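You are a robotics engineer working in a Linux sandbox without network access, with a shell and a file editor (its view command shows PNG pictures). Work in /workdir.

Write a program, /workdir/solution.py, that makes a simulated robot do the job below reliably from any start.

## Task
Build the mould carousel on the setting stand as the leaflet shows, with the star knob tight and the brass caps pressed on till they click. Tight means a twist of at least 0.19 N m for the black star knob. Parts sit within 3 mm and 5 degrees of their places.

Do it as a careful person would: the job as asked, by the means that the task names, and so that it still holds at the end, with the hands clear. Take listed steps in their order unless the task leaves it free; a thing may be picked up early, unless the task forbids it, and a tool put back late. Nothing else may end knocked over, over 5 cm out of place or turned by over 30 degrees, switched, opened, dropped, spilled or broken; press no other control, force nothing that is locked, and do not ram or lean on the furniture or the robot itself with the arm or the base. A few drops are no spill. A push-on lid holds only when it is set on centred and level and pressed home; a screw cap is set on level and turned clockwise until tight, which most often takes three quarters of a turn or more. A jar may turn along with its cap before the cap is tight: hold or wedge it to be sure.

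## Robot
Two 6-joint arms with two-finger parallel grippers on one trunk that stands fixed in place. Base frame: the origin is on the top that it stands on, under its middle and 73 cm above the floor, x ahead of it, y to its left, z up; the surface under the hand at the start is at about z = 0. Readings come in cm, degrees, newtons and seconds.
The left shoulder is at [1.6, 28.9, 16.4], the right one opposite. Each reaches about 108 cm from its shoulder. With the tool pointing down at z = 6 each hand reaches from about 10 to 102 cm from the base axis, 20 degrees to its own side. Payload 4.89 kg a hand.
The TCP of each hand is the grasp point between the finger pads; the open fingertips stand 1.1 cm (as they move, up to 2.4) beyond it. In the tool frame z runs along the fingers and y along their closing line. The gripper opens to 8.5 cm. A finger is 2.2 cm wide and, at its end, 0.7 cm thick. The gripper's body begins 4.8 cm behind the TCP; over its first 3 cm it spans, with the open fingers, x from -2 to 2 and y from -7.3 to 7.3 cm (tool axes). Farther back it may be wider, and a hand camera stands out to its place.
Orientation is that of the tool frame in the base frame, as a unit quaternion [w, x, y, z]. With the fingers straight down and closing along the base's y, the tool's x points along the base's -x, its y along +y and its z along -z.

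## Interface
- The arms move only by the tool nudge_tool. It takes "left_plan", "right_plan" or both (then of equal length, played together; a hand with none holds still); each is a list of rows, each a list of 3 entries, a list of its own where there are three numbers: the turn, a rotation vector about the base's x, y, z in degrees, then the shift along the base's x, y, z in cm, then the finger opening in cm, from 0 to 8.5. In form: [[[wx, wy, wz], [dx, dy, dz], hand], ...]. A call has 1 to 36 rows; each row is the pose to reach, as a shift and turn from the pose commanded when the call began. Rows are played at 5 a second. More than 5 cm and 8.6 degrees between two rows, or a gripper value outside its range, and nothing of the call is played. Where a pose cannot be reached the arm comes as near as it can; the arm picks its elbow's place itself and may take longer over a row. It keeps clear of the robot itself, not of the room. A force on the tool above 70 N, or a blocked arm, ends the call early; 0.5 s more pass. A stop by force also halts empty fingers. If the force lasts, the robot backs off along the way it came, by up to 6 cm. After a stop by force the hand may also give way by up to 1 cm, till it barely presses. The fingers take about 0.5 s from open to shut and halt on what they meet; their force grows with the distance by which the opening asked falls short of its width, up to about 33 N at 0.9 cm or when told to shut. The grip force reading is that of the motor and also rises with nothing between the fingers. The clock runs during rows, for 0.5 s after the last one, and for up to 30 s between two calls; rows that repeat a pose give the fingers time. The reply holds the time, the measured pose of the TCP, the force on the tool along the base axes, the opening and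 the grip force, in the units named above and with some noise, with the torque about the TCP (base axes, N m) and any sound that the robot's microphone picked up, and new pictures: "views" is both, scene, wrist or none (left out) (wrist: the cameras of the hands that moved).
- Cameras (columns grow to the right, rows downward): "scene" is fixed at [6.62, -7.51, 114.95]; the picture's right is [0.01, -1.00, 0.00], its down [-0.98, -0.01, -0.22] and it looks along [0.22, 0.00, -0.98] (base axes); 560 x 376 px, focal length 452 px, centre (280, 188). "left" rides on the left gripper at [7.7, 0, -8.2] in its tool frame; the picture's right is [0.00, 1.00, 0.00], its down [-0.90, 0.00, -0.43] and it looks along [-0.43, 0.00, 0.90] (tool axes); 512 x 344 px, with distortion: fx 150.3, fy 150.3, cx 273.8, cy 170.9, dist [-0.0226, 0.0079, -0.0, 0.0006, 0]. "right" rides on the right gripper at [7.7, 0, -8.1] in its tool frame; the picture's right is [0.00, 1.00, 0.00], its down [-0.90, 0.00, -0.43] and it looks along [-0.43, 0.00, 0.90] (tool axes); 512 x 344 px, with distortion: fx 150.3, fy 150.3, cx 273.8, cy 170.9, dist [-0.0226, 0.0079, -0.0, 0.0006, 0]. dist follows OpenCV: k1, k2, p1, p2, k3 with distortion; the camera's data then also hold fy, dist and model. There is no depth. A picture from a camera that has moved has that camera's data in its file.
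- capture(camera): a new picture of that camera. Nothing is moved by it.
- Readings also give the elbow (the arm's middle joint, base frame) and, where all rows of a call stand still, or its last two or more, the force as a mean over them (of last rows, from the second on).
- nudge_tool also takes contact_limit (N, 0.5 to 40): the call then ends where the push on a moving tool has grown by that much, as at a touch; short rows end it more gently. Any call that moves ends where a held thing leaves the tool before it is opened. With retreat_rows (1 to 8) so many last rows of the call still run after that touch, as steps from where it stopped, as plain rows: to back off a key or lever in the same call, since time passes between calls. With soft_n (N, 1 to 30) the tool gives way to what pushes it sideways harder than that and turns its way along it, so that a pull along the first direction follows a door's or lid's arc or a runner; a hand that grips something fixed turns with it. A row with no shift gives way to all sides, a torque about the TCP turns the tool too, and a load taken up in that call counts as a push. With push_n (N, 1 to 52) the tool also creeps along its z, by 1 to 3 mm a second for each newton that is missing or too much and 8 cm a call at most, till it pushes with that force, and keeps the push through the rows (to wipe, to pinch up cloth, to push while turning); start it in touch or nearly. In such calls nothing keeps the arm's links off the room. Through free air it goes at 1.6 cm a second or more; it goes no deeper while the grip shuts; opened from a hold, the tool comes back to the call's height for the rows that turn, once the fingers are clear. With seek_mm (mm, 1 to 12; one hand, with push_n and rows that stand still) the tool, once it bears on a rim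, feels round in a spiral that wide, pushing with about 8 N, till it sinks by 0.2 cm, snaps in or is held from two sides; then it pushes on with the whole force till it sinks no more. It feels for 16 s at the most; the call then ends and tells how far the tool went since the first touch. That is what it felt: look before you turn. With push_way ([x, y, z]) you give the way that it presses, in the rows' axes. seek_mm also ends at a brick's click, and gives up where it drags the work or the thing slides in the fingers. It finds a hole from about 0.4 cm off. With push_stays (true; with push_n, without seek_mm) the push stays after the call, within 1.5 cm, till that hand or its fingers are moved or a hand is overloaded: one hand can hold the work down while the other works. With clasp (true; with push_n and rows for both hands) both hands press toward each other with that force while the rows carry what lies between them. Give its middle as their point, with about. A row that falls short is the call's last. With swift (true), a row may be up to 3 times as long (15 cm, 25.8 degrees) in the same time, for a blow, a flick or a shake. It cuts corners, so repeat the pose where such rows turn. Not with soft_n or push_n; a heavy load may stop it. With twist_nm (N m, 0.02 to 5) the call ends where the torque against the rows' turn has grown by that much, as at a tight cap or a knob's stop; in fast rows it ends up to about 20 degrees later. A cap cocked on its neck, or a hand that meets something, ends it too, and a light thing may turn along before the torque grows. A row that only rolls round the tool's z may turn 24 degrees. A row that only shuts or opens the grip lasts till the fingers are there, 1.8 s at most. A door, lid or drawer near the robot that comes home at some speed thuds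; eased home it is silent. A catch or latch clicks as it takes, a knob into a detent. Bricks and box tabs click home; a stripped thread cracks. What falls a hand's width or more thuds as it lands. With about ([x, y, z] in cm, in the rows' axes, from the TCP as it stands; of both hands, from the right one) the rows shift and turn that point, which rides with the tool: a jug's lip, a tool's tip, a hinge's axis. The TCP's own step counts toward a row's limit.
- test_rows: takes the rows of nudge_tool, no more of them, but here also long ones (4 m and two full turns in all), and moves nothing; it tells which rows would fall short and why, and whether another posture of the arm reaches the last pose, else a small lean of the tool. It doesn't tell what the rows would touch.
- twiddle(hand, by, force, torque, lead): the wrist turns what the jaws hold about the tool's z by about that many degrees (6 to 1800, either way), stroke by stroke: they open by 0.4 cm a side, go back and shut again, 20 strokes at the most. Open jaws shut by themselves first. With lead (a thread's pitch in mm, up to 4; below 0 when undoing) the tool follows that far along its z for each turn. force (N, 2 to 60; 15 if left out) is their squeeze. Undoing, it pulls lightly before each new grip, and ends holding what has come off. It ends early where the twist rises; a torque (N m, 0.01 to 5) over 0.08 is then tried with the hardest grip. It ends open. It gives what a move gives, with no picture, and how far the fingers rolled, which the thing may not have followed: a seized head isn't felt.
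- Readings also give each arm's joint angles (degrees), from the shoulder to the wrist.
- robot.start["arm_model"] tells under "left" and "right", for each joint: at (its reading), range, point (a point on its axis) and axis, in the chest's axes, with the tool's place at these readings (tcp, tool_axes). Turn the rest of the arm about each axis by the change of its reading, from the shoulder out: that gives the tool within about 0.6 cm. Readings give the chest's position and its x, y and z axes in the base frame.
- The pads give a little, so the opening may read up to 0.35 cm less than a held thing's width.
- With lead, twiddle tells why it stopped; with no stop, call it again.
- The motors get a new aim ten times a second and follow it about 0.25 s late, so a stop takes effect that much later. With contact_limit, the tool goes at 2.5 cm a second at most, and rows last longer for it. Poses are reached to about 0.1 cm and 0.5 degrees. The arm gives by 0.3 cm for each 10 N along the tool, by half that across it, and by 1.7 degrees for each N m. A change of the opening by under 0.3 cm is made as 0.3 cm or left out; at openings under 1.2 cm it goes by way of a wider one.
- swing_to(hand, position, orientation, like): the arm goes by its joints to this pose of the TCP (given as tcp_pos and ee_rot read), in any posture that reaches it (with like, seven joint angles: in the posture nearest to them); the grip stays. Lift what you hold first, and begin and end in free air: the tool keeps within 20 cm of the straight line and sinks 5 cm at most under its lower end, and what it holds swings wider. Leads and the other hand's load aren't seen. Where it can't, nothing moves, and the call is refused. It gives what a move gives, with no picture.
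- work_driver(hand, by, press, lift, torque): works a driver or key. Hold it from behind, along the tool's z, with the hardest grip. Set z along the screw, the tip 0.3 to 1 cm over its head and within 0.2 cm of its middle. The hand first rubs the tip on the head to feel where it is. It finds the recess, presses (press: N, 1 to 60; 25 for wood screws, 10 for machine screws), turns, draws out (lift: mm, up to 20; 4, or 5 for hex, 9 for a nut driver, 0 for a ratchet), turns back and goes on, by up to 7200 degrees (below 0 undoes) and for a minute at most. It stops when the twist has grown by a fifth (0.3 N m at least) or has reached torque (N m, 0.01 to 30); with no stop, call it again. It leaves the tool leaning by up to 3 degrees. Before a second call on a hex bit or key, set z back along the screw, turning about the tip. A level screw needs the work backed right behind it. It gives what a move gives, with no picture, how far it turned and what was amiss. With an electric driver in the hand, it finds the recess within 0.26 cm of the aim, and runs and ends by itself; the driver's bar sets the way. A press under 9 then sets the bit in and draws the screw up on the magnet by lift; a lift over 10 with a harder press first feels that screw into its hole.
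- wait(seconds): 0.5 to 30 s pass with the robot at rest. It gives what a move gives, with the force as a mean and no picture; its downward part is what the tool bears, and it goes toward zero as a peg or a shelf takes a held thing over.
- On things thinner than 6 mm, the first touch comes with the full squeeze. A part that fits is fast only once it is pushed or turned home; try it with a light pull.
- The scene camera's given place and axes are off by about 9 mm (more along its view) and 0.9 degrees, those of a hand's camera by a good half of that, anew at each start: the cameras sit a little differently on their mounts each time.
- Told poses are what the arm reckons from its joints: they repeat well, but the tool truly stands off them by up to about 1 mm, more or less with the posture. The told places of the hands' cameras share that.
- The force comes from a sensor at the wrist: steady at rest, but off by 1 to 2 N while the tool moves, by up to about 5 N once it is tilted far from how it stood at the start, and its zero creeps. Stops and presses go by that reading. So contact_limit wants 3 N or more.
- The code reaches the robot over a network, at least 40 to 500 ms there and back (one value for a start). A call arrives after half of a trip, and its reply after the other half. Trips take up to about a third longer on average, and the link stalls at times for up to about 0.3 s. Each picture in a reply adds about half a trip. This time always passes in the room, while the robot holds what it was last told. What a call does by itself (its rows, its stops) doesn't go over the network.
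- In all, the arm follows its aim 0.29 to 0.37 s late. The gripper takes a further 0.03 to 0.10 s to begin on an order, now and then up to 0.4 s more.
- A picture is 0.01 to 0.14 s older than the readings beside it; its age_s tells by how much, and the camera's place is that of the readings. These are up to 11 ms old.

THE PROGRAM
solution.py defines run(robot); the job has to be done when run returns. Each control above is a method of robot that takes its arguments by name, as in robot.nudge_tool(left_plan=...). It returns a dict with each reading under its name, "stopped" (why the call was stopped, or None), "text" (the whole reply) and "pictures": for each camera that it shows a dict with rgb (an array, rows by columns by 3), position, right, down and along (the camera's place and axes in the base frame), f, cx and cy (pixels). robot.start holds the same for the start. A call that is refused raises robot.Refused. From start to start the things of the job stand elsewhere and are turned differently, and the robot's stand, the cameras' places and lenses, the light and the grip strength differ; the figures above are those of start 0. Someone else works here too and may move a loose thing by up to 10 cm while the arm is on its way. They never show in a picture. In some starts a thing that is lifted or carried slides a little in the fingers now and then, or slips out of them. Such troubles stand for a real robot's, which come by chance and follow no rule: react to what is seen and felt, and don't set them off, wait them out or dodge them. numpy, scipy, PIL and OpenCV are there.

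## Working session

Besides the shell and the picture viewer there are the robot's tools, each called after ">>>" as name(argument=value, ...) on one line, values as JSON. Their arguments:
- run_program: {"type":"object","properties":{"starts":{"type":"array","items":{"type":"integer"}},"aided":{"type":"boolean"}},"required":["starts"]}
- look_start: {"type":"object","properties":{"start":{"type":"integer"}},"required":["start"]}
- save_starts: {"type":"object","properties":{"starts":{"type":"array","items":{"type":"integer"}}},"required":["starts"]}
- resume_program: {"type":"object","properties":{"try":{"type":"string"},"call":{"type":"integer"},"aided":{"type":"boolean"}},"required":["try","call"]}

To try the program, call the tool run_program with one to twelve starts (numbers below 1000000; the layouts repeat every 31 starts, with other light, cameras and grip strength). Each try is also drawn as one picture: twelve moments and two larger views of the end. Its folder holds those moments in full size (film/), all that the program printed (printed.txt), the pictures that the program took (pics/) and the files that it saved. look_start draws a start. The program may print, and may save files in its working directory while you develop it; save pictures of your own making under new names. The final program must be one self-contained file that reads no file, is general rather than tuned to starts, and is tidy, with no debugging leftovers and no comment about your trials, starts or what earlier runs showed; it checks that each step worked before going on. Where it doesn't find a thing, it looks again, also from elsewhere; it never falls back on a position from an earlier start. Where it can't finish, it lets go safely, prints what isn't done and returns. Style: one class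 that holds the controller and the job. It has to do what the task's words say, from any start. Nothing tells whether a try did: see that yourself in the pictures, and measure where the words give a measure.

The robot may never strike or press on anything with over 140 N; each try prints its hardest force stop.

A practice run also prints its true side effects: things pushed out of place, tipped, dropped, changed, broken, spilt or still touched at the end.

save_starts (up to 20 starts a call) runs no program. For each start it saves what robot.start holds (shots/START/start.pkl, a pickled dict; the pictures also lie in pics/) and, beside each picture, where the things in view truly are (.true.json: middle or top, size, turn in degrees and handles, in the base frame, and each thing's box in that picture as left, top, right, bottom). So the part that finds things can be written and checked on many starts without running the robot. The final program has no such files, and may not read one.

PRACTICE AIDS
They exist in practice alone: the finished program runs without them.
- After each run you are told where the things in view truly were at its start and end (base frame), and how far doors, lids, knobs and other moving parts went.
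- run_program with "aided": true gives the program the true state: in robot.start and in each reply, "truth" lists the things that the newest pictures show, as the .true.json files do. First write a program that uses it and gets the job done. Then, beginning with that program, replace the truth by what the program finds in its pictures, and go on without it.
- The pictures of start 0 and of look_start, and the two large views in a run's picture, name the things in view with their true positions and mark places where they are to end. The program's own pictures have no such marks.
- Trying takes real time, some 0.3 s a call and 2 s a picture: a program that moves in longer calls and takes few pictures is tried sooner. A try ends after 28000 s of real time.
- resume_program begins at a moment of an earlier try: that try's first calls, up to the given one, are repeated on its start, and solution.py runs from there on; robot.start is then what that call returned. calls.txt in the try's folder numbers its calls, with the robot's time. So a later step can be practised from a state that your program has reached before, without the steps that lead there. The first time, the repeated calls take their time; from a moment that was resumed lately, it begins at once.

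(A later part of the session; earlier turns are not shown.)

View /workdir/tmp/g0.png

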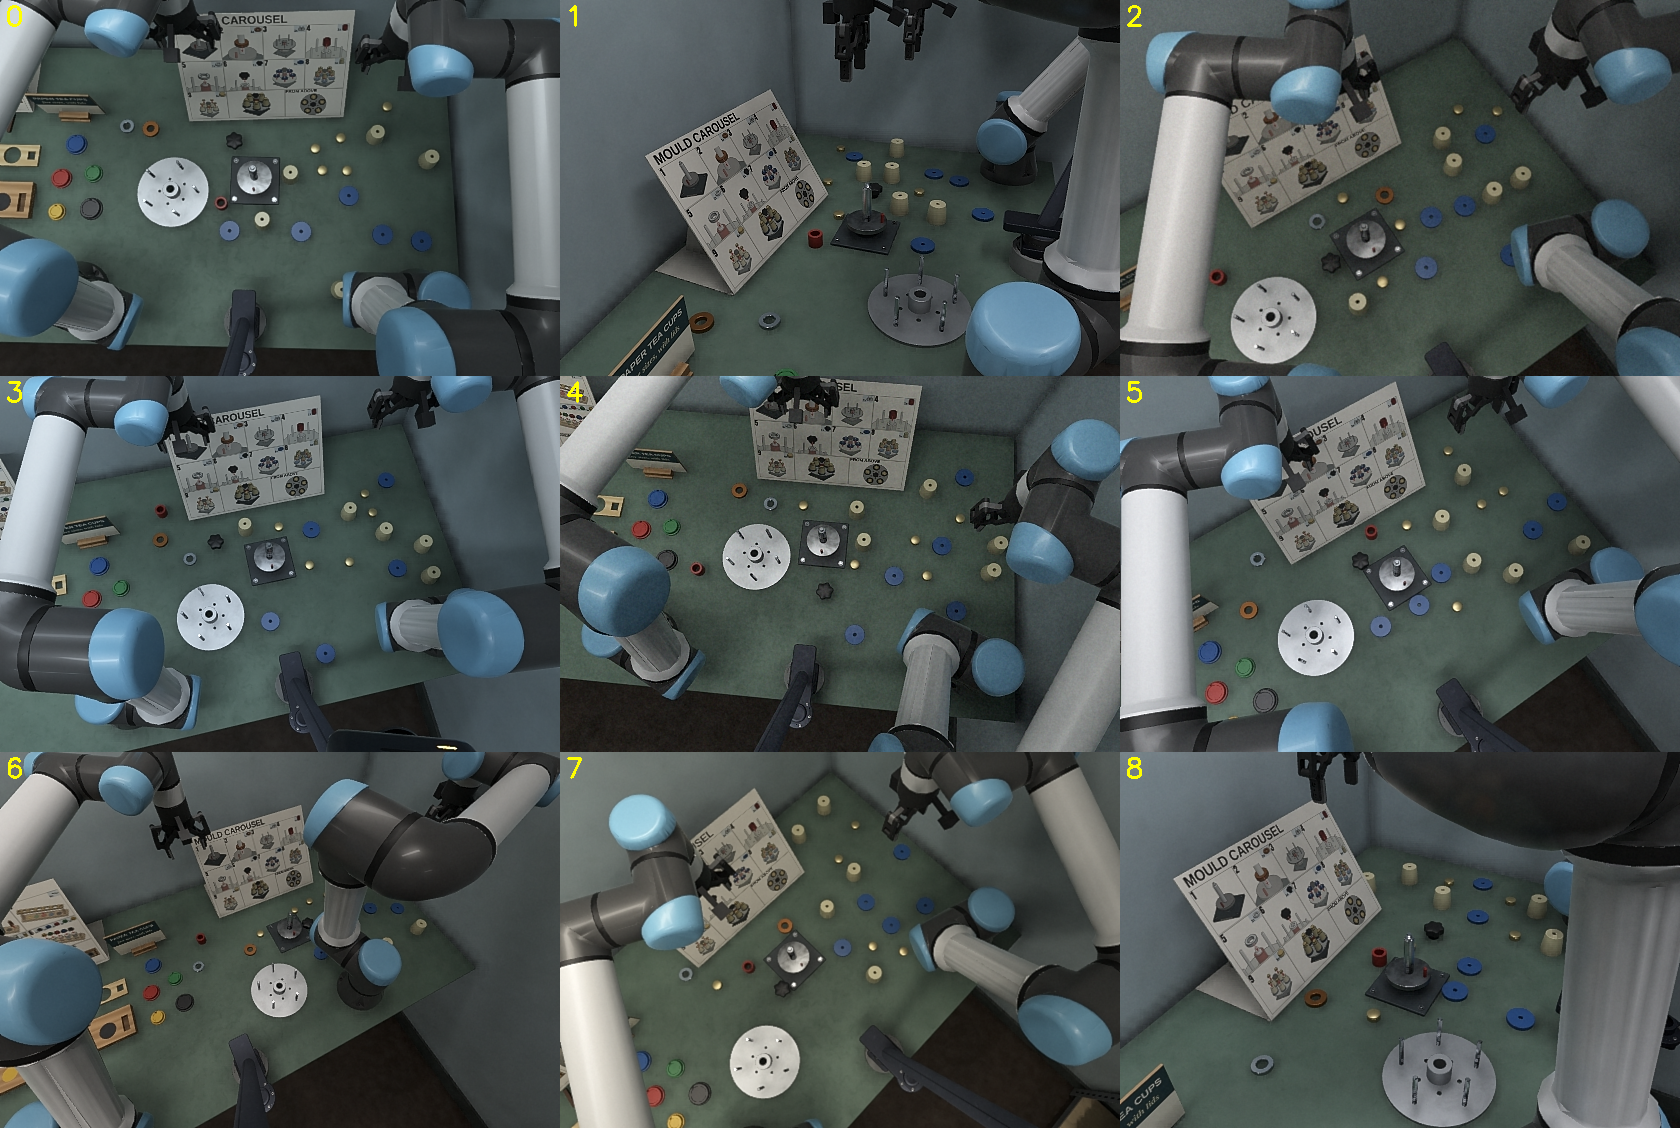

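View /workdir/tmp/g1.png

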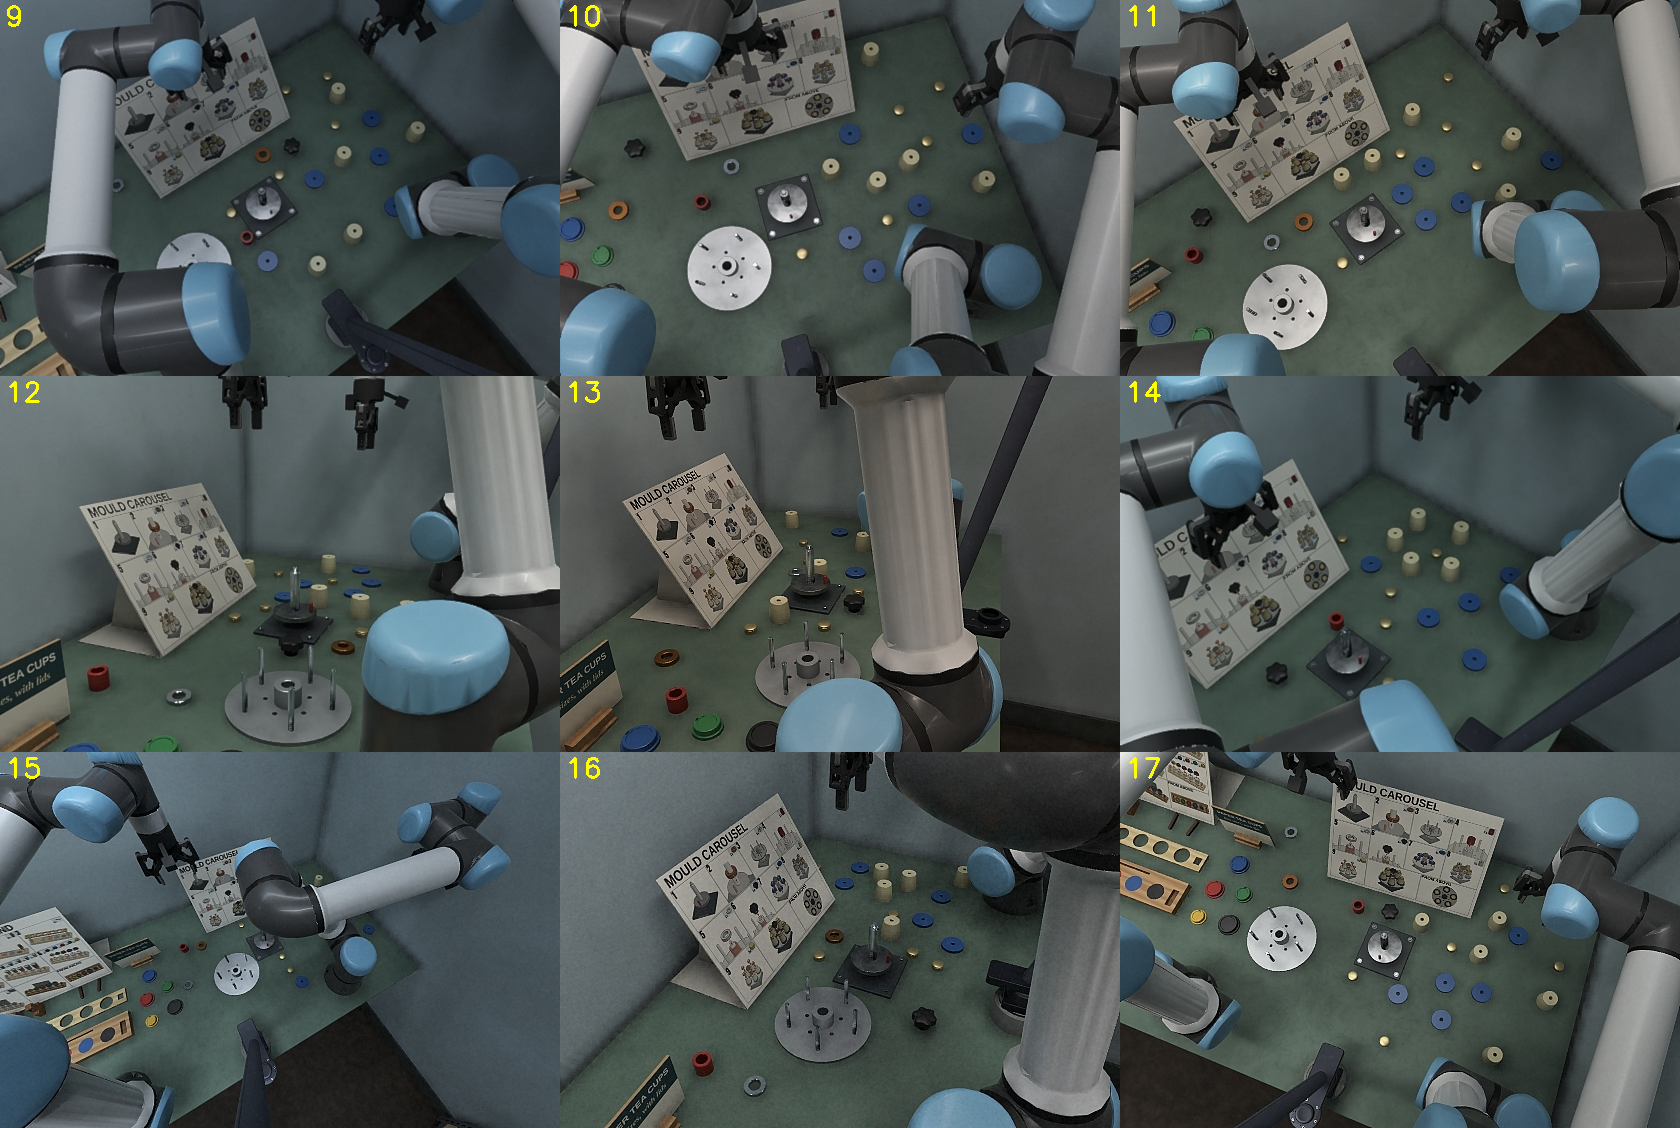

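View /workdir/tmp/g2.png

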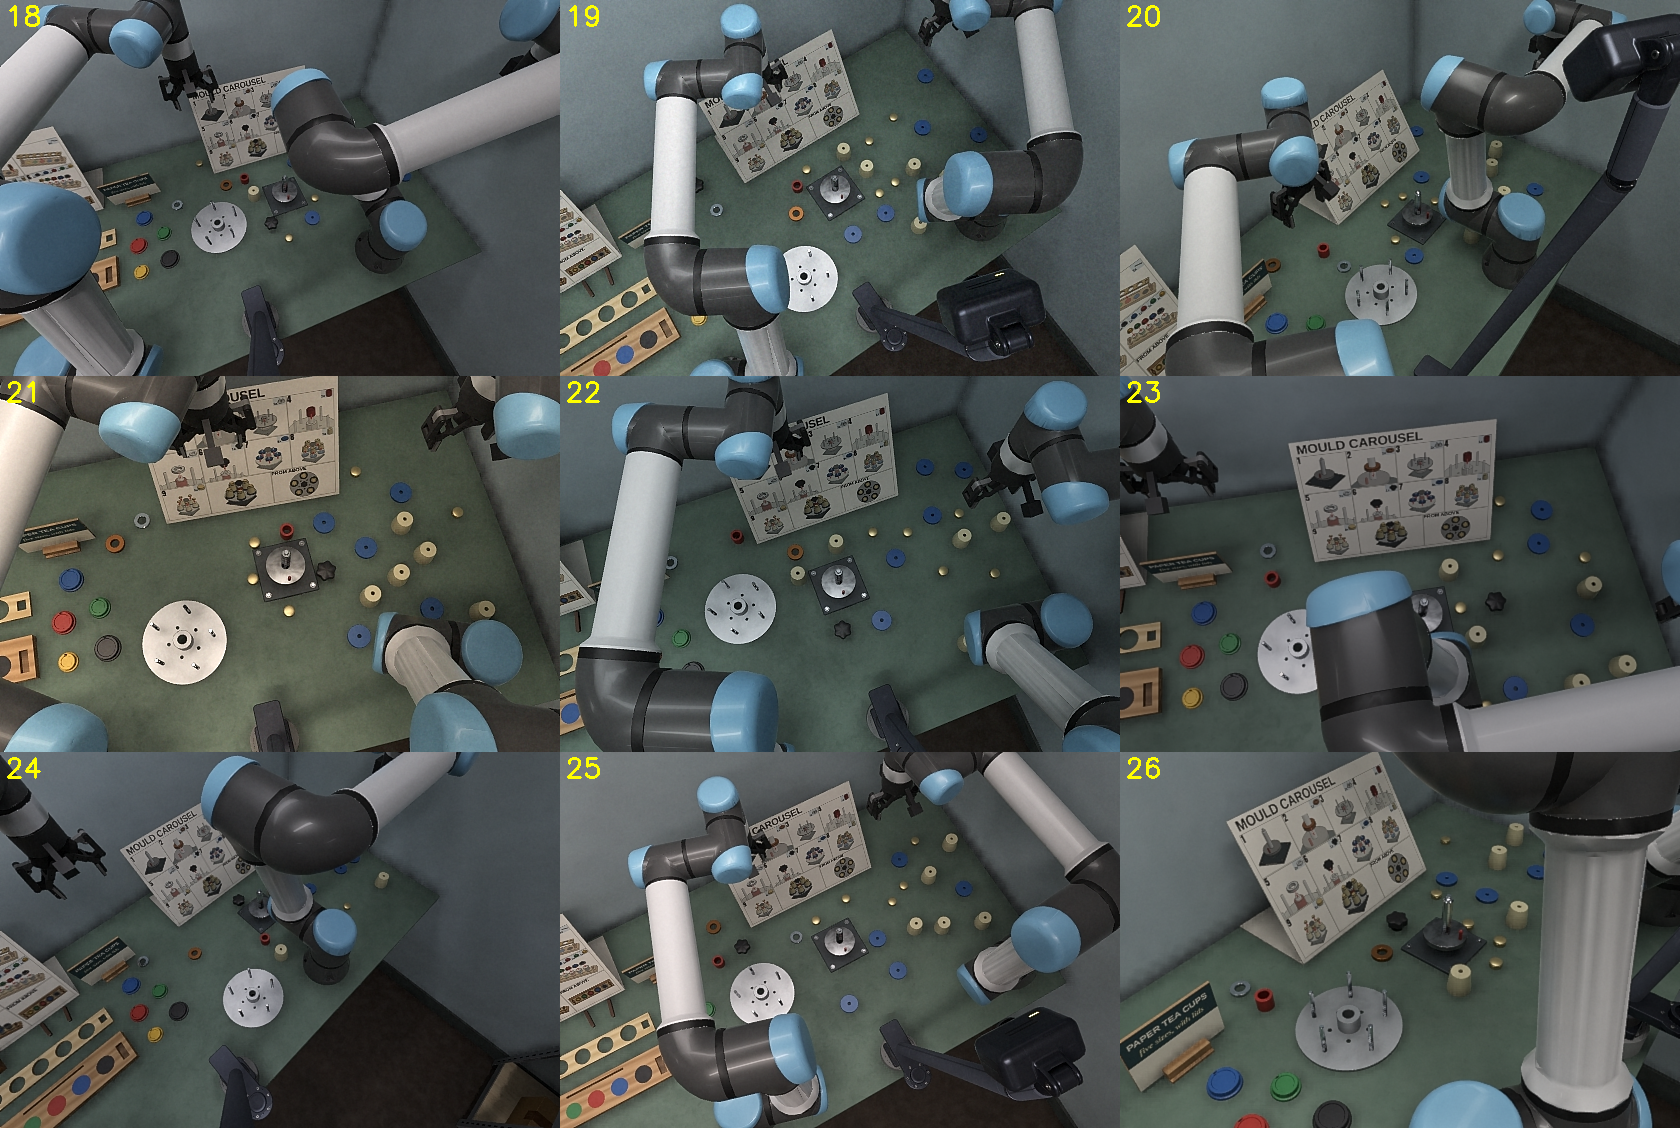

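```bash
cd /workdir; python3 - <<E
import json,glob,collections,cv2,numpy as np
col={'bronze thrust collar':(0,120,200),'carousel plate':(200,200,200),'red spacer sleeve':(0,0,255),'clamp washer':(255,255,0),'blue seat ring':(255,80,0),'nylon cup mould':(150,230,230),'brass mould cap':(0,200,255)}
S=8
im=np.zeros((100*S,160*S,3),np.uint8)
def px(x,y): return (int((70-y)*S),int((85-x)*S))
for x in range(-10,90,10): cv2.line(im,px(x,70),px(x,-90),(50,50,50)); cv2.putText(im,str(x),px(x,70),0,.5,(255,255,255))
for y in range(-90,80,10): cv2.line(im,px(85,y),px(-15,y),(50,50,50)); cv2.putText(im,str(y),px(-14,y),0,.5,(255,255,255))
allp=collections.defaultdict(list)
for s in range(31):
    seen={}
    for cam in ['scene','left','right']:
        for t in json.load(open(f'/workdir/shots/{s}/pics/000_{cam}.true.json'))['things']:
            seen[(t['name'],tuple(t['centre']))]=t
    print(s,dict(collections.Counter(k[0].split()[-1] for k in seen)), [ (t['centre'][:2],t['yaw']) for t in seen.values() if 'plate' in t['name']], set(t['tilt'] for t in seen.values()))
    for t in seen.values():
        cv2.circle(im,px(*t['centre'][:2]),4,col[t['name']],-1)
        allp[t['name']].append(t['centre'])
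for y in (42,-42): cv2.circle(im,px(6,y),int(7.5*S),(255,255,255),1)
cv2.imwrite('tmp/dist.png',im)
for k,v in allp.items():
    v=np.array(v); print(k,v.min(0),v.max(0), np.hypot(v[:,0]-6,v[:,1]+42).min(),np.hypot(v[:,0]-6,v[:,1]+42).max(),np.hypot(v[:,0]-6,v[:,1]-42).min(),np.hypot(v[:,0]-6,v[:,1]-42).max())
E
```

```text
0 {'collar': 1, 'plate': 1, 'sleeve': 1, 'washer': 1, 'ring': 5, 'mould': 5, 'cap': 2} [([32.2, 20.5], 180.0)] {0}
1 {'collar': 1, 'plate': 1, 'sleeve': 1, 'washer': 1, 'ring': 5, 'mould': 5, 'cap': 2} [([20.3, 19.4], 45.0)] {0}
2 {'collar': 1, 'plate': 1, 'sleeve': 1, 'washer': 1, 'ring': 5, 'mould': 5, 'cap': 2} [([31.9, 25.3], -101.0)] {0}
3 {'collar': 1, 'plate': 1, 'sleeve': 1, 'washer': 1, 'ring': 5, 'mould': 5, 'cap': 2} [([23.1, 18.4], -81.0)] {0}
4 {'collar': 1, 'plate': 1, 'sleeve': 1, 'washer': 1, 'ring': 5, 'mould': 5, 'cap': 2} [([30.5, 17.0], 169.0)] {0}
5 {'collar': 1, 'plate': 1, 'sleeve': 1, 'washer': 1, 'ring': 5, 'mould': 5, 'cap': 2} [([33.8, 19.0], -180.0)] {0}
6 {'collar': 1, 'plate': 1, 'sleeve': 1, 'washer': 1, 'ring': 5, 'mould': 5, 'cap': 2} [([17.6, -17.8], 119.0)] {0}
7 {'collar': 1, 'plate': 1, 'sleeve': 1, 'washer': 1, 'ring': 5, 'mould': 5, 'cap': 2} [([21.1, 23.9], -101.0)] {0}
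8 {'collar': 1, 'plate': 1, 'sleeve': 1, 'washer': 1, 'ring': 5, 'mould': 5, 'cap': 2} [([21.6, 16.7], -156.0)] {0}
9 {'collar': 1, 'plate': 1, 'sleeve': 1, 'washer': 1, 'ring': 5, 'mould': 5, 'cap': 2} [([32.3, 22.4], -10.0)] {0}
10 {'collar': 1, 'plate': 1, 'sleeve': 1, 'washer': 1, 'ring': 5, 'mould': 5, 'cap': 2} [([25.9, 10.3], 161.0)] {0}
11 {'collar': 1, 'plate': 1, 'sleeve': 1, 'washer': 1, 'ring': 5, 'mould': 5, 'cap': 2} [([31.8, 14.0], -93.0)] {0}
12 {'collar': 1, 'plate': 1, 'sleeve': 1, 'washer': 1, 'ring': 5, 'mould': 5, 'cap': 2} [([26.3, 25.7], 98.0)] {0}
13 {'collar': 1, 'plate': 1, 'sleeve': 1, 'washer': 1, 'mould': 5, 'ring': 2, 'cap': 5} [([21.5, 10.3], -85.0)] {0}
14 {'collar': 1, 'plate': 1, 'sleeve': 1, 'washer': 1, 'ring': 5, 'mould': 5, 'cap': 2} [([18.4, 16.9], -156.0)] {0}
15 {'collar': 1, 'plate': 1, 'sleeve': 1, 'washer': 1, 'ring': 5, 'mould': 5, 'cap': 2} [([28.6, -4.6], 137.0)] {0}
16 {'collar': 1, 'plate': 1, 'sleeve': 1, 'washer': 1, 'ring': 5, 'mould': 5, 'cap': 2} [([34.2, 16.6], 160.0)] {0}
17 {'collar': 1, 'plate': 1, 'sleeve': 1, 'washer': 1, 'ring': 5, 'mould': 5, 'cap': 2} [([28.9, 26.3], 97.0)] {0}
18 {'collar': 1, 'plate': 1, 'sleeve': 1, 'washer': 1, 'ring': 5, 'mould': 5, 'cap': 2} [([32.5, 4.1], -92.0)] {0}
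19 {'collar': 1, 'plate': 1, 'sleeve': 1, 'washer': 1, 'ring': 5, 'mould': 5, 'cap': 2} [([19.1, 10.4], 7.0)] {0}
20 {'collar': 1, 'plate': 1, 'sleeve': 1, 'washer': 1, 'ring': 5, 'mould': 5, 'cap': 2} [([29.0, -14.5], -93.0)] {0}
21 {'collar': 1, 'plate': 1, 'sleeve': 1, 'washer': 1, 'ring': 5, 'mould': 5, 'cap': 2} [([24.7, 14.7], 178.0)] {0}
22 {'collar': 1, 'plate': 1, 'sleeve': 1, 'washer': 1, 'ring': 5, 'mould': 5, 'cap': 2} [([38.8, 25.4], -79.0)] {0}
23 {'collar': 1, 'plate': 1, 'sleeve': 1, 'washer': 1, 'ring': 5, 'mould': 5, 'cap': 2} [([32.7, -13.3], -83.0)] {0}
24 {'collar': 1, 'plate': 1, 'sleeve': 1, 'washer': 1, 'ring': 5, 'mould': 5, 'cap': 2} [([14.4, -17.6], 91.0)] {0}
25 {'collar': 1, 'plate': 1, 'sleeve': 1, 'washer': 1, 'ring': 5, 'mould': 5, 'cap': 2} [([33.3, 25.9], -93.0)] {0}
26 {'collar': 1, 'plate': 1, 'sleeve': 1, 'washer': 1, 'ring': 5, 'mould': 4, 'cap': 3} [([37.0, 26.7], 4.0)] {0}
27 {'collar': 1, 'plate': 1, 'sleeve': 1, 'washer': 1, 'ring': 5, 'mould': 5, 'cap': 2} [([34.2, 24.3], 106.0)] {0}
28 {'collar': 1, 'plate': 1, 'sleeve': 1, 'washer': 1, 'ring': 5, 'mould': 5, 'cap': 2} [([35.5, 25.4], 9.0)] {0}
29 {'collar': 1, 'plate': 1, 'sleeve': 1, 'washer': 1, 'ring': 5, 'mould': 5, 'cap': 2} [([24.1, 13.9], -87.0)] {0}
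30 {'collar': 1, 'plate': 1, 'sleeve': 1, 'washer': 1, 'ring': 5, 'mould': 5, 'cap': 2} [([37.9, 24.1], -90.0)] {0}
bronze thrust collar [ 23.7 -31.2   0.5] [59.1 34.8  0.5] 39.79359244903631 91.58738996171907 35.19786925369205 82.61434500133738
carousel plate [ 14.4 -17.8   3.5] [38.8 26.7  3.5] 25.805425786062898 75.37035226135009 23.57159307301906 61.40830562717066
red spacer sleeve [ 25.2 -33.8   1.5] [62.5 34.3  1.5] 21.70829334609241 91.6792779203676 21.60208323287363 78.41970415654474
clamp washer [ 33.4 -26.    0.4] [63.5 39.4  0.4] 36.22499137335991 96.68428000455917 33.95585369269929 75.36743328520615
blue seat ring [  6.4 -85.9   0.5] [65.   7.7  0.5] 12.836276718737405 64.17265772897363 38.80270609119936 130.0758624803234
nylon cup mould [  8.  -82.7   2.3] [67.1 11.9  2.3] 13.209844813622908 61.47861416785515 32.7478243552148 130.185175807386
brass mould cap [ 14.2 -81.5   0.7] [64.8  1.6  0.7] 12.175385004179539 61.04424624811088 45.58870474141594 129.1260624351258
```

View /workdir/tmp/dist.png

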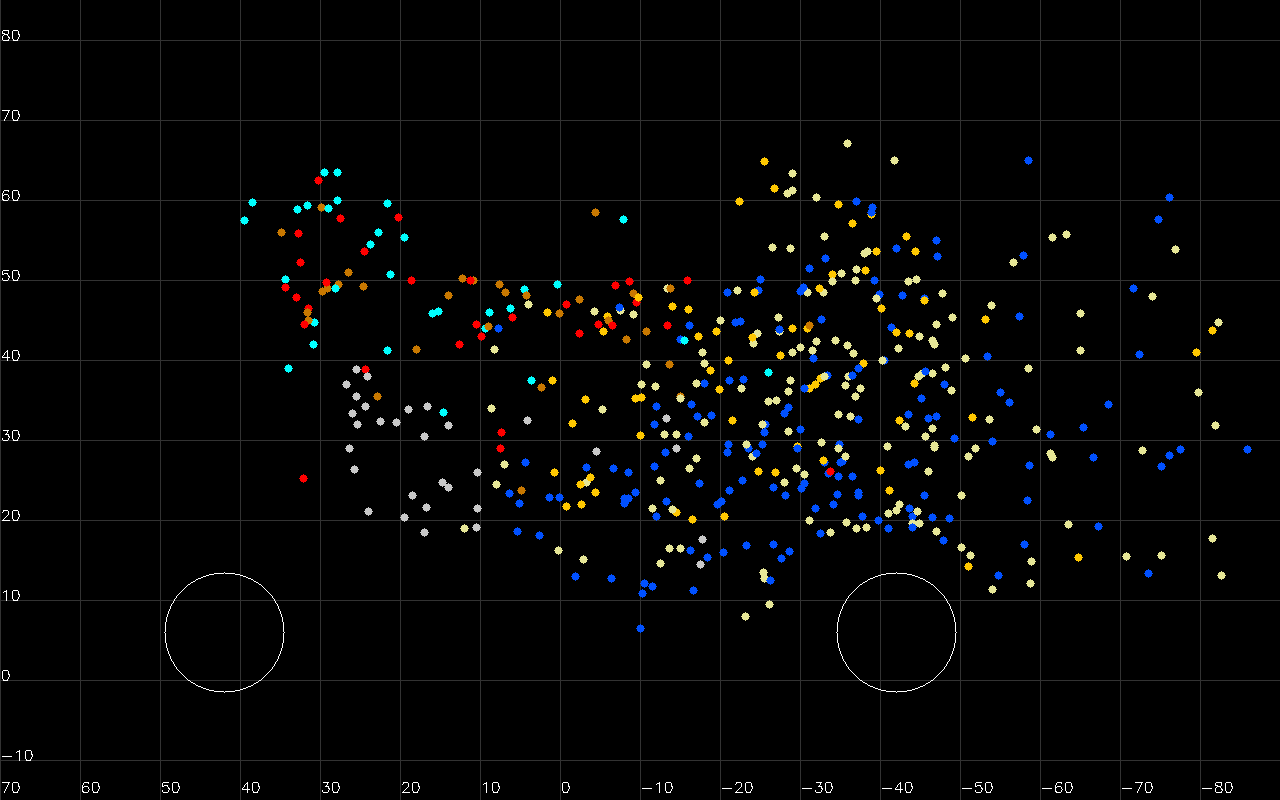

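```bash
cd /workdir; cat > geo.py <<'E'
import numpy as np, cv2
from scipy.spatial.transform import Rotation as Rot
def ray(p,uv):
    uv=np.atleast_2d(np.array(uv,float))
    K=np.array([[p['f'],0,p['cx']],[0,p.get('fy',p['f']),p['cy']],[0,0,1]])
    d=np.array(p.get('dist',np.zeros(5)),float)
    n=cv2.undistortPointsIter(uv[:,None],K,d,None,None,(3,30,1e-9))[:,0]
    return n[:,:1]*np.array(p['right'])+n[:,1:]*np.array(p['down'])+np.array(p['along'])
def hit(p,uv,z=0):
    r=ray(p,uv); o=np.array(p['position'])
    return o+r*((z-o[2])/r[:,2:])
E
python3 - <<E
import pickle
from geo import *
d=pickle.load(open('shots/0/start.pkl','rb'))
p=d['pictures']['scene']
print(hit(p,[(189,121),(343.5,117)]))
for z in (15,20,22,25): print(z,hit(p,[(174,15),(354.5,10)],z))
print(hit(p,[(231,156),(280,157),(279,204),(230,203)],1))
print(hit(p,[(234,140)],2))
print(hit(p,[(315,148),(340,138),(347,170),(322,170),(387,106)],1))
E
```

```text
[[ 50.82865744  17.54838228   0.        ]
 [ 52.44006459 -24.19009794   0.        ]]
15 [[ 72.93092769  19.55200224  15.        ]
 [ 74.82666935 -25.31659089  15.        ]]
20 [[ 69.61372271  18.19822524  20.        ]
 [ 71.41462986 -24.42581596  20.        ]]
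22 [[ 68.28684071  17.65671444  22.        ]
 [ 70.04981406 -24.06950598  22.        ]]
25 [[ 66.29651772  16.84444824  25.        ]
 [ 68.00259037 -23.53504102  25.        ]]
[[40.81171377  5.74776329  1.        ]
 [40.68096413 -7.13725777  1.        ]
 [28.11785441 -7.01958569  1.        ]
 [28.23932449  5.56511119  1.        ]]
[[44.89865983  4.99630001  2.        ]]
[[ 43.25736397 -16.34884575   1.        ]
 [ 46.10699953 -22.9985703    1.        ]
 [ 37.3414419  -24.66615684   1.        ]
 [ 37.26899555 -18.14011145   1.        ]
 [ 55.32658487 -35.84172892   1.        ]]
```

```bash
cd /workdir; cat > base.py <<'E'
import numpy as np, cv2, pickle, os, sys, time
from scipy.spatial.transform import Rotation as Rot
def q2R(q): return Rot.from_quat([q[1],q[2],q[3],q[0]]).as_matrix()
def R2q(R):
    q=Rot.from_matrix(R).as_quat(); return [float(q[3]),float(q[0]),float(q[1]),float(q[2])]
def rv(v): return Rot.from_rotvec(np.radians(v)).as_matrix()
DOWN=np.diag([-1.,1,-1])
def tool(yaw=0,pitch=0): return rv([0,0,yaw])@rv([0,-pitch,0])@DOWN
class X:
    def __init__(s,robot):
        s.r=robot; s.last=robot.start; s.log=[('start',{},robot.start)]
        s.cmd={h:(np.array(s.last[h+'_tcp_pos']),q2R(s.last[h+'_ee_rot'])) for h in('left','right')}
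        s.g={h:min(8.5,s.last[h+'_gripper_width']) for h in('left','right')}
    def call(s,name,**k):
        r=getattr(s.r,name)(**k); s.log.append((name,k,r))
        if 'left_tcp_pos' in r: s.last=r
        return r
    def pose(s,h): return np.array(s.last[h+'_tcp_pos']),q2R(s.last[h+'_ee_rot'])
    def sync(s,h): s.cmd[h]=s.pose(h)
    def rows(s,h,p,R,g,step=4.5,astep=8,hold=0):
        p0,R0=s.cmd[h]; d=np.array(p)-p0; w=np.degrees(Rot.from_matrix(R@R0.T).as_rotvec())
        n=max(1,int(np.ceil(max(np.linalg.norm(d)/step,np.linalg.norm(w)/astep))))
        return [[(w*min(1,i/n)).tolist(),(d*min(1,i/n)).tolist(),g] for i in range(1,n+1+hold)]
    def move(s,h,p=None,R=None,g=None,step=4.5,hold=0,quiet=False,**k):
        p=s.cmd[h][0] if p is None else np.array(p,float); R=s.cmd[h][1] if R is None else R
        g=s.g[h] if g is None else g; s.g[h]=g
        k.setdefault('views','none')
        r=s.call('nudge_tool',**{h+'_plan':s.rows(h,p,R,g,step,hold=hold)},**k)
        s.cmd[h]=(p,R)
        pm,Rm=s.pose(h)
        if not quiet: print(h,'t',r['time'],'to',p.round(2),'err',(pm-p).round(2),np.degrees(Rot.from_matrix(Rm@R.T).as_rotvec()).round(2),'F',r[h+'_ft_force'],'w',r[h+'_gripper_width'],'q',r[h+'_joint angles'],r['stopped'])
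        if r['stopped']: s.sync(h)
        return r
    def cam(s,h,c,R,**k):
        s.move(h,np.array(c)-R@np.array([7.7,0,-8.2]),R,hold=1,**k)
        return s.call('capture',camera=h)
    def save(s,name='log.pkl'): pickle.dump(s.log,open(name,'wb'))
E
cat > e1.py <<'E'
def run(robot):
    x=X(robot)
    print(os.getcwd(),sys.version,dir(robot))
    try:
        x.move('right',[35,-55,38],tool(-20))
        n=np.array([-.866,0,.5]); up=np.array([.5,0,.866]); o=np.array([51.6,-3.3,0])
        x.move('left',[45,10,35],tool(0,35))
        for v in (22,14,7):
            for u in ((15,5,-5,-15) if v!=14 else (-15,-5,5,15)):
                if v==7: c=o+up*(v+4)+n*15.5+[0,u,0]; R=tool(0,30)
                else: c=o+up*(v-1)+n*15+[0,u,0]; R=tool(0,35)
                r=x.cam('left',c,R)
        print(r['text']); print(r.keys())
        x.move('left',[35,0,25],tool(0))
        for c in ([30,-0.7,27],[22,-0.7,24]):
            for yaw in (0,60,-60):
                x.move('left',[34.5,-0.7,15 if c[0]==30 else 20],tool(yaw),hold=1); x.call('capture',camera='left')
        r=x.call('test_rows',right_plan=[[[0,0,0],[-16,13,-36],8.5]])
        print(r)
    finally: x.save()
E
cat base.py e1.py > solution.py
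```

```text
(no output)
```

>>> run_program(starts=[0], aided=true)

```text
start 0: the program ran to its end; ended at 48 s after 40 calls; force stops 0; side effects: none; picture: runs/003_start0/film.png
truly, at the start (base frame, cm): bronze thrust collar middle [49.4, 27.7, 0.5], turned 98.0 degrees; carousel plate middle [32.2, 20.5, 3.5], turned 180.0 degrees; red spacer sleeve middle [29.0, 7.4, 1.5], turned -177.0 degrees; clamp washer middle [50.1, 34.3, 0.4], turned -83.0 degrees; blue seat ring middle [22.1, 5.1, 0.5], turned 139.0 degrees; nylon cup mould middle [37.0, -10.2, 2.3], turned 57.0 degrees; blue seat ring middle [32.0, -25.7, 0.5], turned 166.0 degrees; nylon cup mould middle [48.5, -32.9, 2.3], turned 108.0 degrees; blue seat ring middle [22.0, -34.2, 0.5], turned -157.0 degrees; nylon cup mould middle [24.7, -3.3, 2.3], turned 98.0 degrees; blue seat ring middle [20.5, -44.1, 0.5], turned 29.0 degrees; nylon cup mould middle [8.0, -23.2, 2.3], turned -51.0 degrees; blue seat ring middle [22.3, -13.3, 0.5], turned -69.0 degrees; nylon cup mould middle [42.0, -46.8, 2.3], turned -167.0 degrees; brass mould cap middle [38.7, -18.8, 0.7], turned 174.0 degrees; brass mould cap middle [57.1, -36.5, 0.7], turned -55.0 degrees
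truly, at the end (base frame, cm): bronze thrust collar middle [49.4, 27.7, 0.5], turned 98.0 degrees; carousel plate middle [32.2, 20.5, 3.5], turned 180.0 degrees; red spacer sleeve middle [29.0, 7.4, 1.5], turned -177.0 degrees; clamp washer middle [50.1, 34.3, 0.4], turned -83.0 degrees; blue seat ring middle [22.1, 5.1, 0.5], turned 139.0 degrees; nylon cup mould middle [37.0, -10.2, 2.3], turned 57.0 degrees; blue seat ring middle [32.0, -25.7, 0.5], turned 166.0 degrees; nylon cup mould middle [48.5, -32.9, 2.3], turned 108.0 degrees; blue seat ring middle [22.0, -34.2, 0.5], turned -157.0 degrees; nylon cup mould middle [24.7, -3.3, 2.3], turned 98.0 degrees; blue seat ring middle [20.5, -44.1, 0.5], turned 29.0 degrees; nylon cup mould middle [8.0, -23.2, 2.3], turned -51.0 degrees; blue seat ring middle [22.3, -13.3, 0.5], turned -69.0 degrees; nylon cup mould middle [42.0, -46.8, 2.3], turned -167.0 degrees; brass mould cap middle [38.7, -18.8, 0.7], turned 174.0 degrees; brass mould cap middle [57.1, -36.5, 0.7], turned -55.0 degrees
 0.1  -0.16] F [0.2, -0.3, -0.4] w 8.53 q [41.2, 4.2, 0.0, 107.6, 111.8, 89.9, 101.1] None
left t 47.5 to [34.5 -0.7 20. ] err [-0.08 -0.02 -0.01] [-0.08  0.31 -0.  ] F [0.3, 0.0, 0.1] w 8.53 q [41.1, 4.3, 0.0, 107.5, 111.6, 89.8, -18.9] None
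{'stopped': None, 'text': 'every row is in reach', 'every row is in reach': '', 'truth': [{'name': 'bronze thrust collar', 'centre': [49.4, 27.7, 0.5], 'size': [4.4, 4.4, 1.0], 'yaw': 98.0, 'tilt': 0, 'foot_top_z': [0.0, 1.0]}, {'name': 'carousel plate', 'centre': [32.2, 20.5, 3.5], 'size': [18.6, 18.5, 7.0], 'yaw': 180.0, 'tilt': 0, 'foot_top_z': [0.0, 7.0]}, {'name': 'red spacer sleeve', 'centre': [29.0, 7.4, 1.5], 'size': [3.2, 3.2, 3.0], 'yaw': -177.0, 'tilt': 0, 'foot_top_z': [0.0, 3.0]}, {'name': 'clamp washer', 'centre': [50.1, 34.3, 0.4], 'size': [3.8, 3.8, 0.8], 'yaw': -83.0, 'tilt': 0, 'foot_top_z': [0.0, 0.8]}, {'name': 'blue seat ring', 'centre': [22.1, 5.1, 0.5], 'size': [5.2, 5.2, 0.9], 'yaw': 139.0, 'tilt': 0, 'foot_top_z': [0.0, 0.9]}, {'name': 'nylon cup mould', 'centre': [37.0, -10.2, 2.3], 'size': [4.6, 4.6, 4.6], 'yaw': 57.0, 'tilt': 0, 'foot_top_z': [0.0, 4.6]}, {'name': 'blue seat ring', 'centre': [32.0, -25.7, 0.5], 'size': [5.2, 5.2, 0.9], 'yaw': 166.0, 'tilt': 0, 'foot_top_z': [0.0, 0.9]}, {'name': 'nylon cup mould', 'centre': [48.5, -32.9, 2.3], 'size': [4.6, 4.6, 4.6], 'yaw': 108.0, 'tilt': 0, 'foot_top_z': [0.0, 4.6]}, {'name': 'blue seat ring', 'centre': [22.0, -34.2, 0.5], 'size': [5.2, 5.2, 0.9], 'yaw': -157.0, 'tilt': 0, 'foot_top_z': [0.0, 0.9]}, {'name': 'nylon cup mould', 'centre': [24.7, -3.3, 2.3], 'size': [4.6, 4.6, 4.6], 'yaw': 98.0, 'tilt': 0, 'foot_top_z': [0.0, 4.6]}, {'name': 'blue seat ring', 'centre': [20.5, -44.1, 0.5], 'size': [5.2, 5.2, 0.9], 'yaw': 29.0, 'tilt': 0, 'foot_top_z': [0.0, 0.9]}, {'name': 'nylon cup mould', 'centre': [8.0, -23.2, 2.3], 'size': [4.6, 4.6, 4.6], 'yaw': -51.0, 'tilt': 0, 'foot_top_z': [0.0, 4.6]}, {'name': 'blue seat ring', 'centre': [22.3, -13.3, 0.5], 'size': [5.2, 5.2, 0.9], 'yaw': -69.0, 'tilt':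 0, 'foot_top_z': [0.0, 0.9]}, {'name': 'nylon cup mould', 'centre': [42.0, -46.8, 2.3], 'size': [4.6, 4.6, 4.6], 'yaw': -167.0, 'tilt': 0, 'foot_top_z': [0.0, 4.6]}, {'name': 'brass mould cap', 'centre': [38.7, -18.8, 0.7], 'size': [2.6, 2.6, 1.4], 'yaw': 174.0, 'tilt': 0, 'foot_top_z': [0.0, 1.4]}, {'name': 'brass mould cap', 'centre': [57.1, -36.5, 0.7], 'size': [2.6, 2.6, 1.4], 'yaw': -55.0, 'tilt': 0, 'foot_top_z': [0.0, 1.4]}], 'pictures': {}}
```

```bash
cd /workdir; ls runs/003_start0 runs/003_start0/* | head -70 | tr '\n' ' '; cut -c1-200 runs/003_start0/printed.txt | head -50; head -5 runs/003_start0/calls.txt | cut -c1-200
```

```text
runs/003_start0/calls.txt runs/003_start0/film.png runs/003_start0/log.pkl runs/003_start0/printed.txt runs/003_start0/solution.py  runs/003_start0: calls.txt film film.png log.pkl pics printed.txt solution.py  runs/003_start0/film: 00_0s.png 01_6s.png 02_6s.png 03_12s.png 04_17s.png 05_22s.png 06_22s.png 07_29s.png 08_37s.png 09_43s.png 10_43s.png 11_48s.png  runs/003_start0/pics: 000_left.json 000_left.png 000_right.json 000_right.png 000_scene.json 000_scene.png 005_left.json 005_left.png 007_left.json 007_left.png 009_left.json 009_left.png 012_left.json 012_left.png 014_left.json 014_left.png 016_left.json 016_left.png 019_left.json 019_left.png 021_left.json 021_left.png 023_left.json 023_left.png 026_left.json 026_left.png 028_left.json 028_left.png 030_left.json 030_left.png 034_left.json 034_left.png 036_left.json 036_left.png 039_left.json 039_left.png 041_left.json 041_left.png 044_left.json 044_left.png /workdir/runs/003_start0 3.13.15 (main, Aug  5 2026, 12:25:43) [GCC 15.3.0] ['Refused', '__class__', '__delattr__', '__dict__', '__dir__', '__doc__', '__eq__', '__firstlineno__', '__format__', '__ge__
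right t 2.4 to [ 35. -55.  38.] err [ 7.39 16.31  0.25] [ 0.32 -0.17 11.85] F [0.3, 0.0, -0.2] w 8.53 q [-16.6, -20.3, 0.0, 101.3, 80.9, 89.6, -8.4] stopped in row 5 (right hand): the arm was blocked 
left t 4.2 to [45. 10. 35.] err [-0.06 -0.01  0.06] [-0.11 -0.06 -0.03] F [0.9, -0.2, 0.4] w 8.53 q [32.7, -11.6, 0.0, 113.8, 132.8, 108.0, 27.7] None
left t 6.2 to [60.12 11.7  23.39] err [-0.08 -0.04  0.03] [0.   0.09 0.  ] F [0.7, -0.2, 0.9] w 8.53 q [21.6, 9.2, 0.0, 112.5, 154.6, 102.2, 18.0] None
left t 8.0 to [60.12  1.7  23.39] err [-0.07 -0.08  0.01] [ 0.03 -0.02 -0.11] F [0.9, 0.1, 0.9] w 8.53 q [31.5, 17.0, 0.0, 101.9, 149.7, 107.5, 26.7] None
left t 9.9 to [60.12 -8.3  23.39] err [-0.08 -0.12  0.  ] [ 0.11 -0.02  0.03] F [0.9, 0.2, 0.7] w 8.53 q [39.5, 25.9, 0.0, 88.5, 142.7, 111.4, 34.0] None
left t 11.8 to [ 60.12 -18.3   23.39] err [-0.06 -0.04 -0.01] [ 0.11 -0.02  0.03] F [1.0, 0.3, 0.9] w 8.53 q [45.7, 35.9, 0.0, 71.9, 133.8, 114.3, 40.0] None
left t 13.4 to [ 56.12 -18.3   16.46] err [-0.07 -0.05  0.06] [ 0.   -0.17  0.  ] F [1.1, -0.1, 0.9] w 8.53 q [48.1, 36.7, 0.0, 81.3, 143.2, 115.3, 42.3] None
left t 15.3 to [56.12 -8.3  16.46] err [-0.01 -0.07  0.08] [-0.11 -0.02 -0.03] F [0.7, -0.3, 1.0] w 8.53 q [41.8, 27.4, 0.0, 97.5, 152.5, 112.4, 36.2] None
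left t 17.2 to [56.12  1.7  16.46] err [-0.11 -0.01  0.06] [ 0.   -0.02  0.  ] F [1.1, -0.2, 1.0] w 8.53 q [33.8, 19.0, 0.0, 111.2, 160.4, 108.6, 28.7] None
left t 19.1 to [56.12 11.7  16.46] err [-0.07 -0.01  0.03] [-0.11 -0.02 -0.03] F [1.1, -0.2, 0.8] w 8.53 q [23.5, 11.6, 0.0, 122.2, 166.5, 103.1, 19.5] None
left t 20.6 to [54.45 11.7  14.02] err [-0.04 -0.06  0.05] [-0.14  0.09  0.08] F [0.6, 0.2, 0.9] w 8.53 q [23.4, 11.8, 0.0, 122.9, 162.5, 101.4, 20.6] None
left t 22.4 to [54.45  1.7  14.02] err [-0.1  -0.07  0.03] [0.   0.09 0.  ] F [0.6, 0.2, 0.8] w 8.53 q [33.8, 19.3, 0.0, 111.8, 156.6, 106.1, 30.2] None
left t 24.3 to [54.45 -8.3  14.02] err [-0.07 -0.09 -0.  ] [0.   0.09 0.  ] F [0.4, 0.0, 0.8] w 8.53 q [41.8, 27.6, 0.0, 98.3, 149.0, 109.4, 37.8] None
left t 26.2 to [ 54.45 -18.3   14.02] err [-0.07 -0.06  0.03] [0.   0.09 0.  ] F [0.6, 0.3, 0.9] w 8.53 q [48.0, 36.9, 0.0, 82.0, 139.9, 111.7, 44.0] None
taken
dict_keys(['stopped', 'text', 'taken', 'truth', 'pictures'])
left t 28.6 to [35.  0. 25.] err [-0.12 -0.08  0.01] [-0.11 -0.23 -0.23] F [0.5, -0.2, -0.3] w 8.53 q [40.4, 1.6, 0.0, 102.7, 104.5, 90.1, 40.1] None
left t 30.2 to [34.5 -0.7 15. ] err [-0.05 -0.09  0.02] [ 0.11  0.   -0.23] F [0.4, -0.1, 0.2] w 8.53 q [41.3, 7.5, 0.0, 112.0, 119.5, 90.1, 41.1] None
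left t 33.1 to [34.5 -0.7 15. ] err [-0.03 -0.08  0.  ] [-0.1  -0.06 -0.1 ] F [0.5, -0.1, -0.1] w 8.53 q [41.2, 7.4, 0.0, 112.2, 119.7, 90.0, 101.1] None
left t 37.4 to [34.5 -0.7 15. ] err [-0.03 -0.09  0.01] [-0.16 -0.04 -0.1 ] F [0.2, -0.2, -0.2] w 8.53 q [41.2, 7.4, 0.0, 112.2, 119.8, 90.0, -18.9] None
left t 40.4 to [34.5 -0.7 20. ] err [-0.08 -0.04  0.05] [-0.23 -0.23 -0.11] F [0.3, -0.1, -0.6] w 8.53 q [41.2, 4.1, 0.0, 107.7, 112.2, 90.0, 41.2] None
left t 43.2 to [34.5 -0.7 20. ] err [-0.08 -0.03  0.02] [-0.06  0.1  -0.16] F [0.2, -0.3, -0.4] w 8.53 q [41.2, 4.2, 0.0, 107.6, 111.8, 89.9, 101.1] None
left t 47.5 to [34.5 -0.7 20. ] err [-0.08 -0.02 -0.01] [-0.08  0.31 -0.  ] F [0.3, 0.0, 0.1] w 8.53 q [41.1, 4.3, 0.0, 107.5, 111.6, 89.8, -18.9] None
{'stopped': None, 'text': 'every row is in reach', 'every row is in reach': '', 'truth': [{'name': 'bronze thrust collar', 'centre': [49.4, 27.7, 0.5], 'size': [4.4, 4.4, 1.0], 'yaw': 98.0, 'tilt': 0,
1 2.4 s nudge_tool
2 4.2 s nudge_tool
3 6.2 s nudge_tool
4 6.3 s capture
5 8.0 s nudge_tool
```

```bash
cd /workdir; cat >> geo.py <<'E'
def proj(p,P):
    d=np.array(P,float)-np.array(p['position'])
    z=d@np.array(p['along']); x=d@np.array(p['right'])/z; y=d@np.array(p['down'])/z
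    k1,k2,p1,p2,k3=p.get('dist',np.zeros(5))
    r2=x*x+y*y; c=1+k1*r2+k2*r2*r2+k3*r2**3
    xd=x*c+2*p1*x*y+p2*(r2+2*x*x); yd=y*c+p1*(r2+2*y*y)+2*p2*x*y
    return np.stack([p['f']*xd+p['cx'],p.get('fy',p['f'])*yd+p['cy']],-1)
E
python3 - <<E
import pickle
from geo import *
L=pickle.load(open('runs/003_start0/log.pkl','rb'))
P=[r['pictures']['left'] for n,k,r in L if n=='capture']
up=np.array([.5,0,.866]); o=np.array([51.6,-3.3,0])
S=40
u,v=np.meshgrid(np.linspace(22,-22,44*S),np.linspace(31,-1,32*S))
G=o+v[...,None]*up+u[...,None]*np.array([0.037,-1,0])*-1
best=np.full(u.shape,1e9); out=np.zeros(u.shape+(3,),np.uint8)
for p in P[:12]:
    uv=proj(p,G).astype(np.float32)
    im=cv2.remap(p['rgb'],uv[...,0],uv[...,1],cv2.INTER_CUBIC)
    c=np.hypot(uv[...,0]-274,(uv[...,1]-150))
    c[uv[...,1]>190]+=500
    m=c<best; best[m]=c[m]; out[m]=im[m]
cv2.imwrite('tmp/leaf.png',out[:,:,::-1])
E
```

```text
(no output)
```

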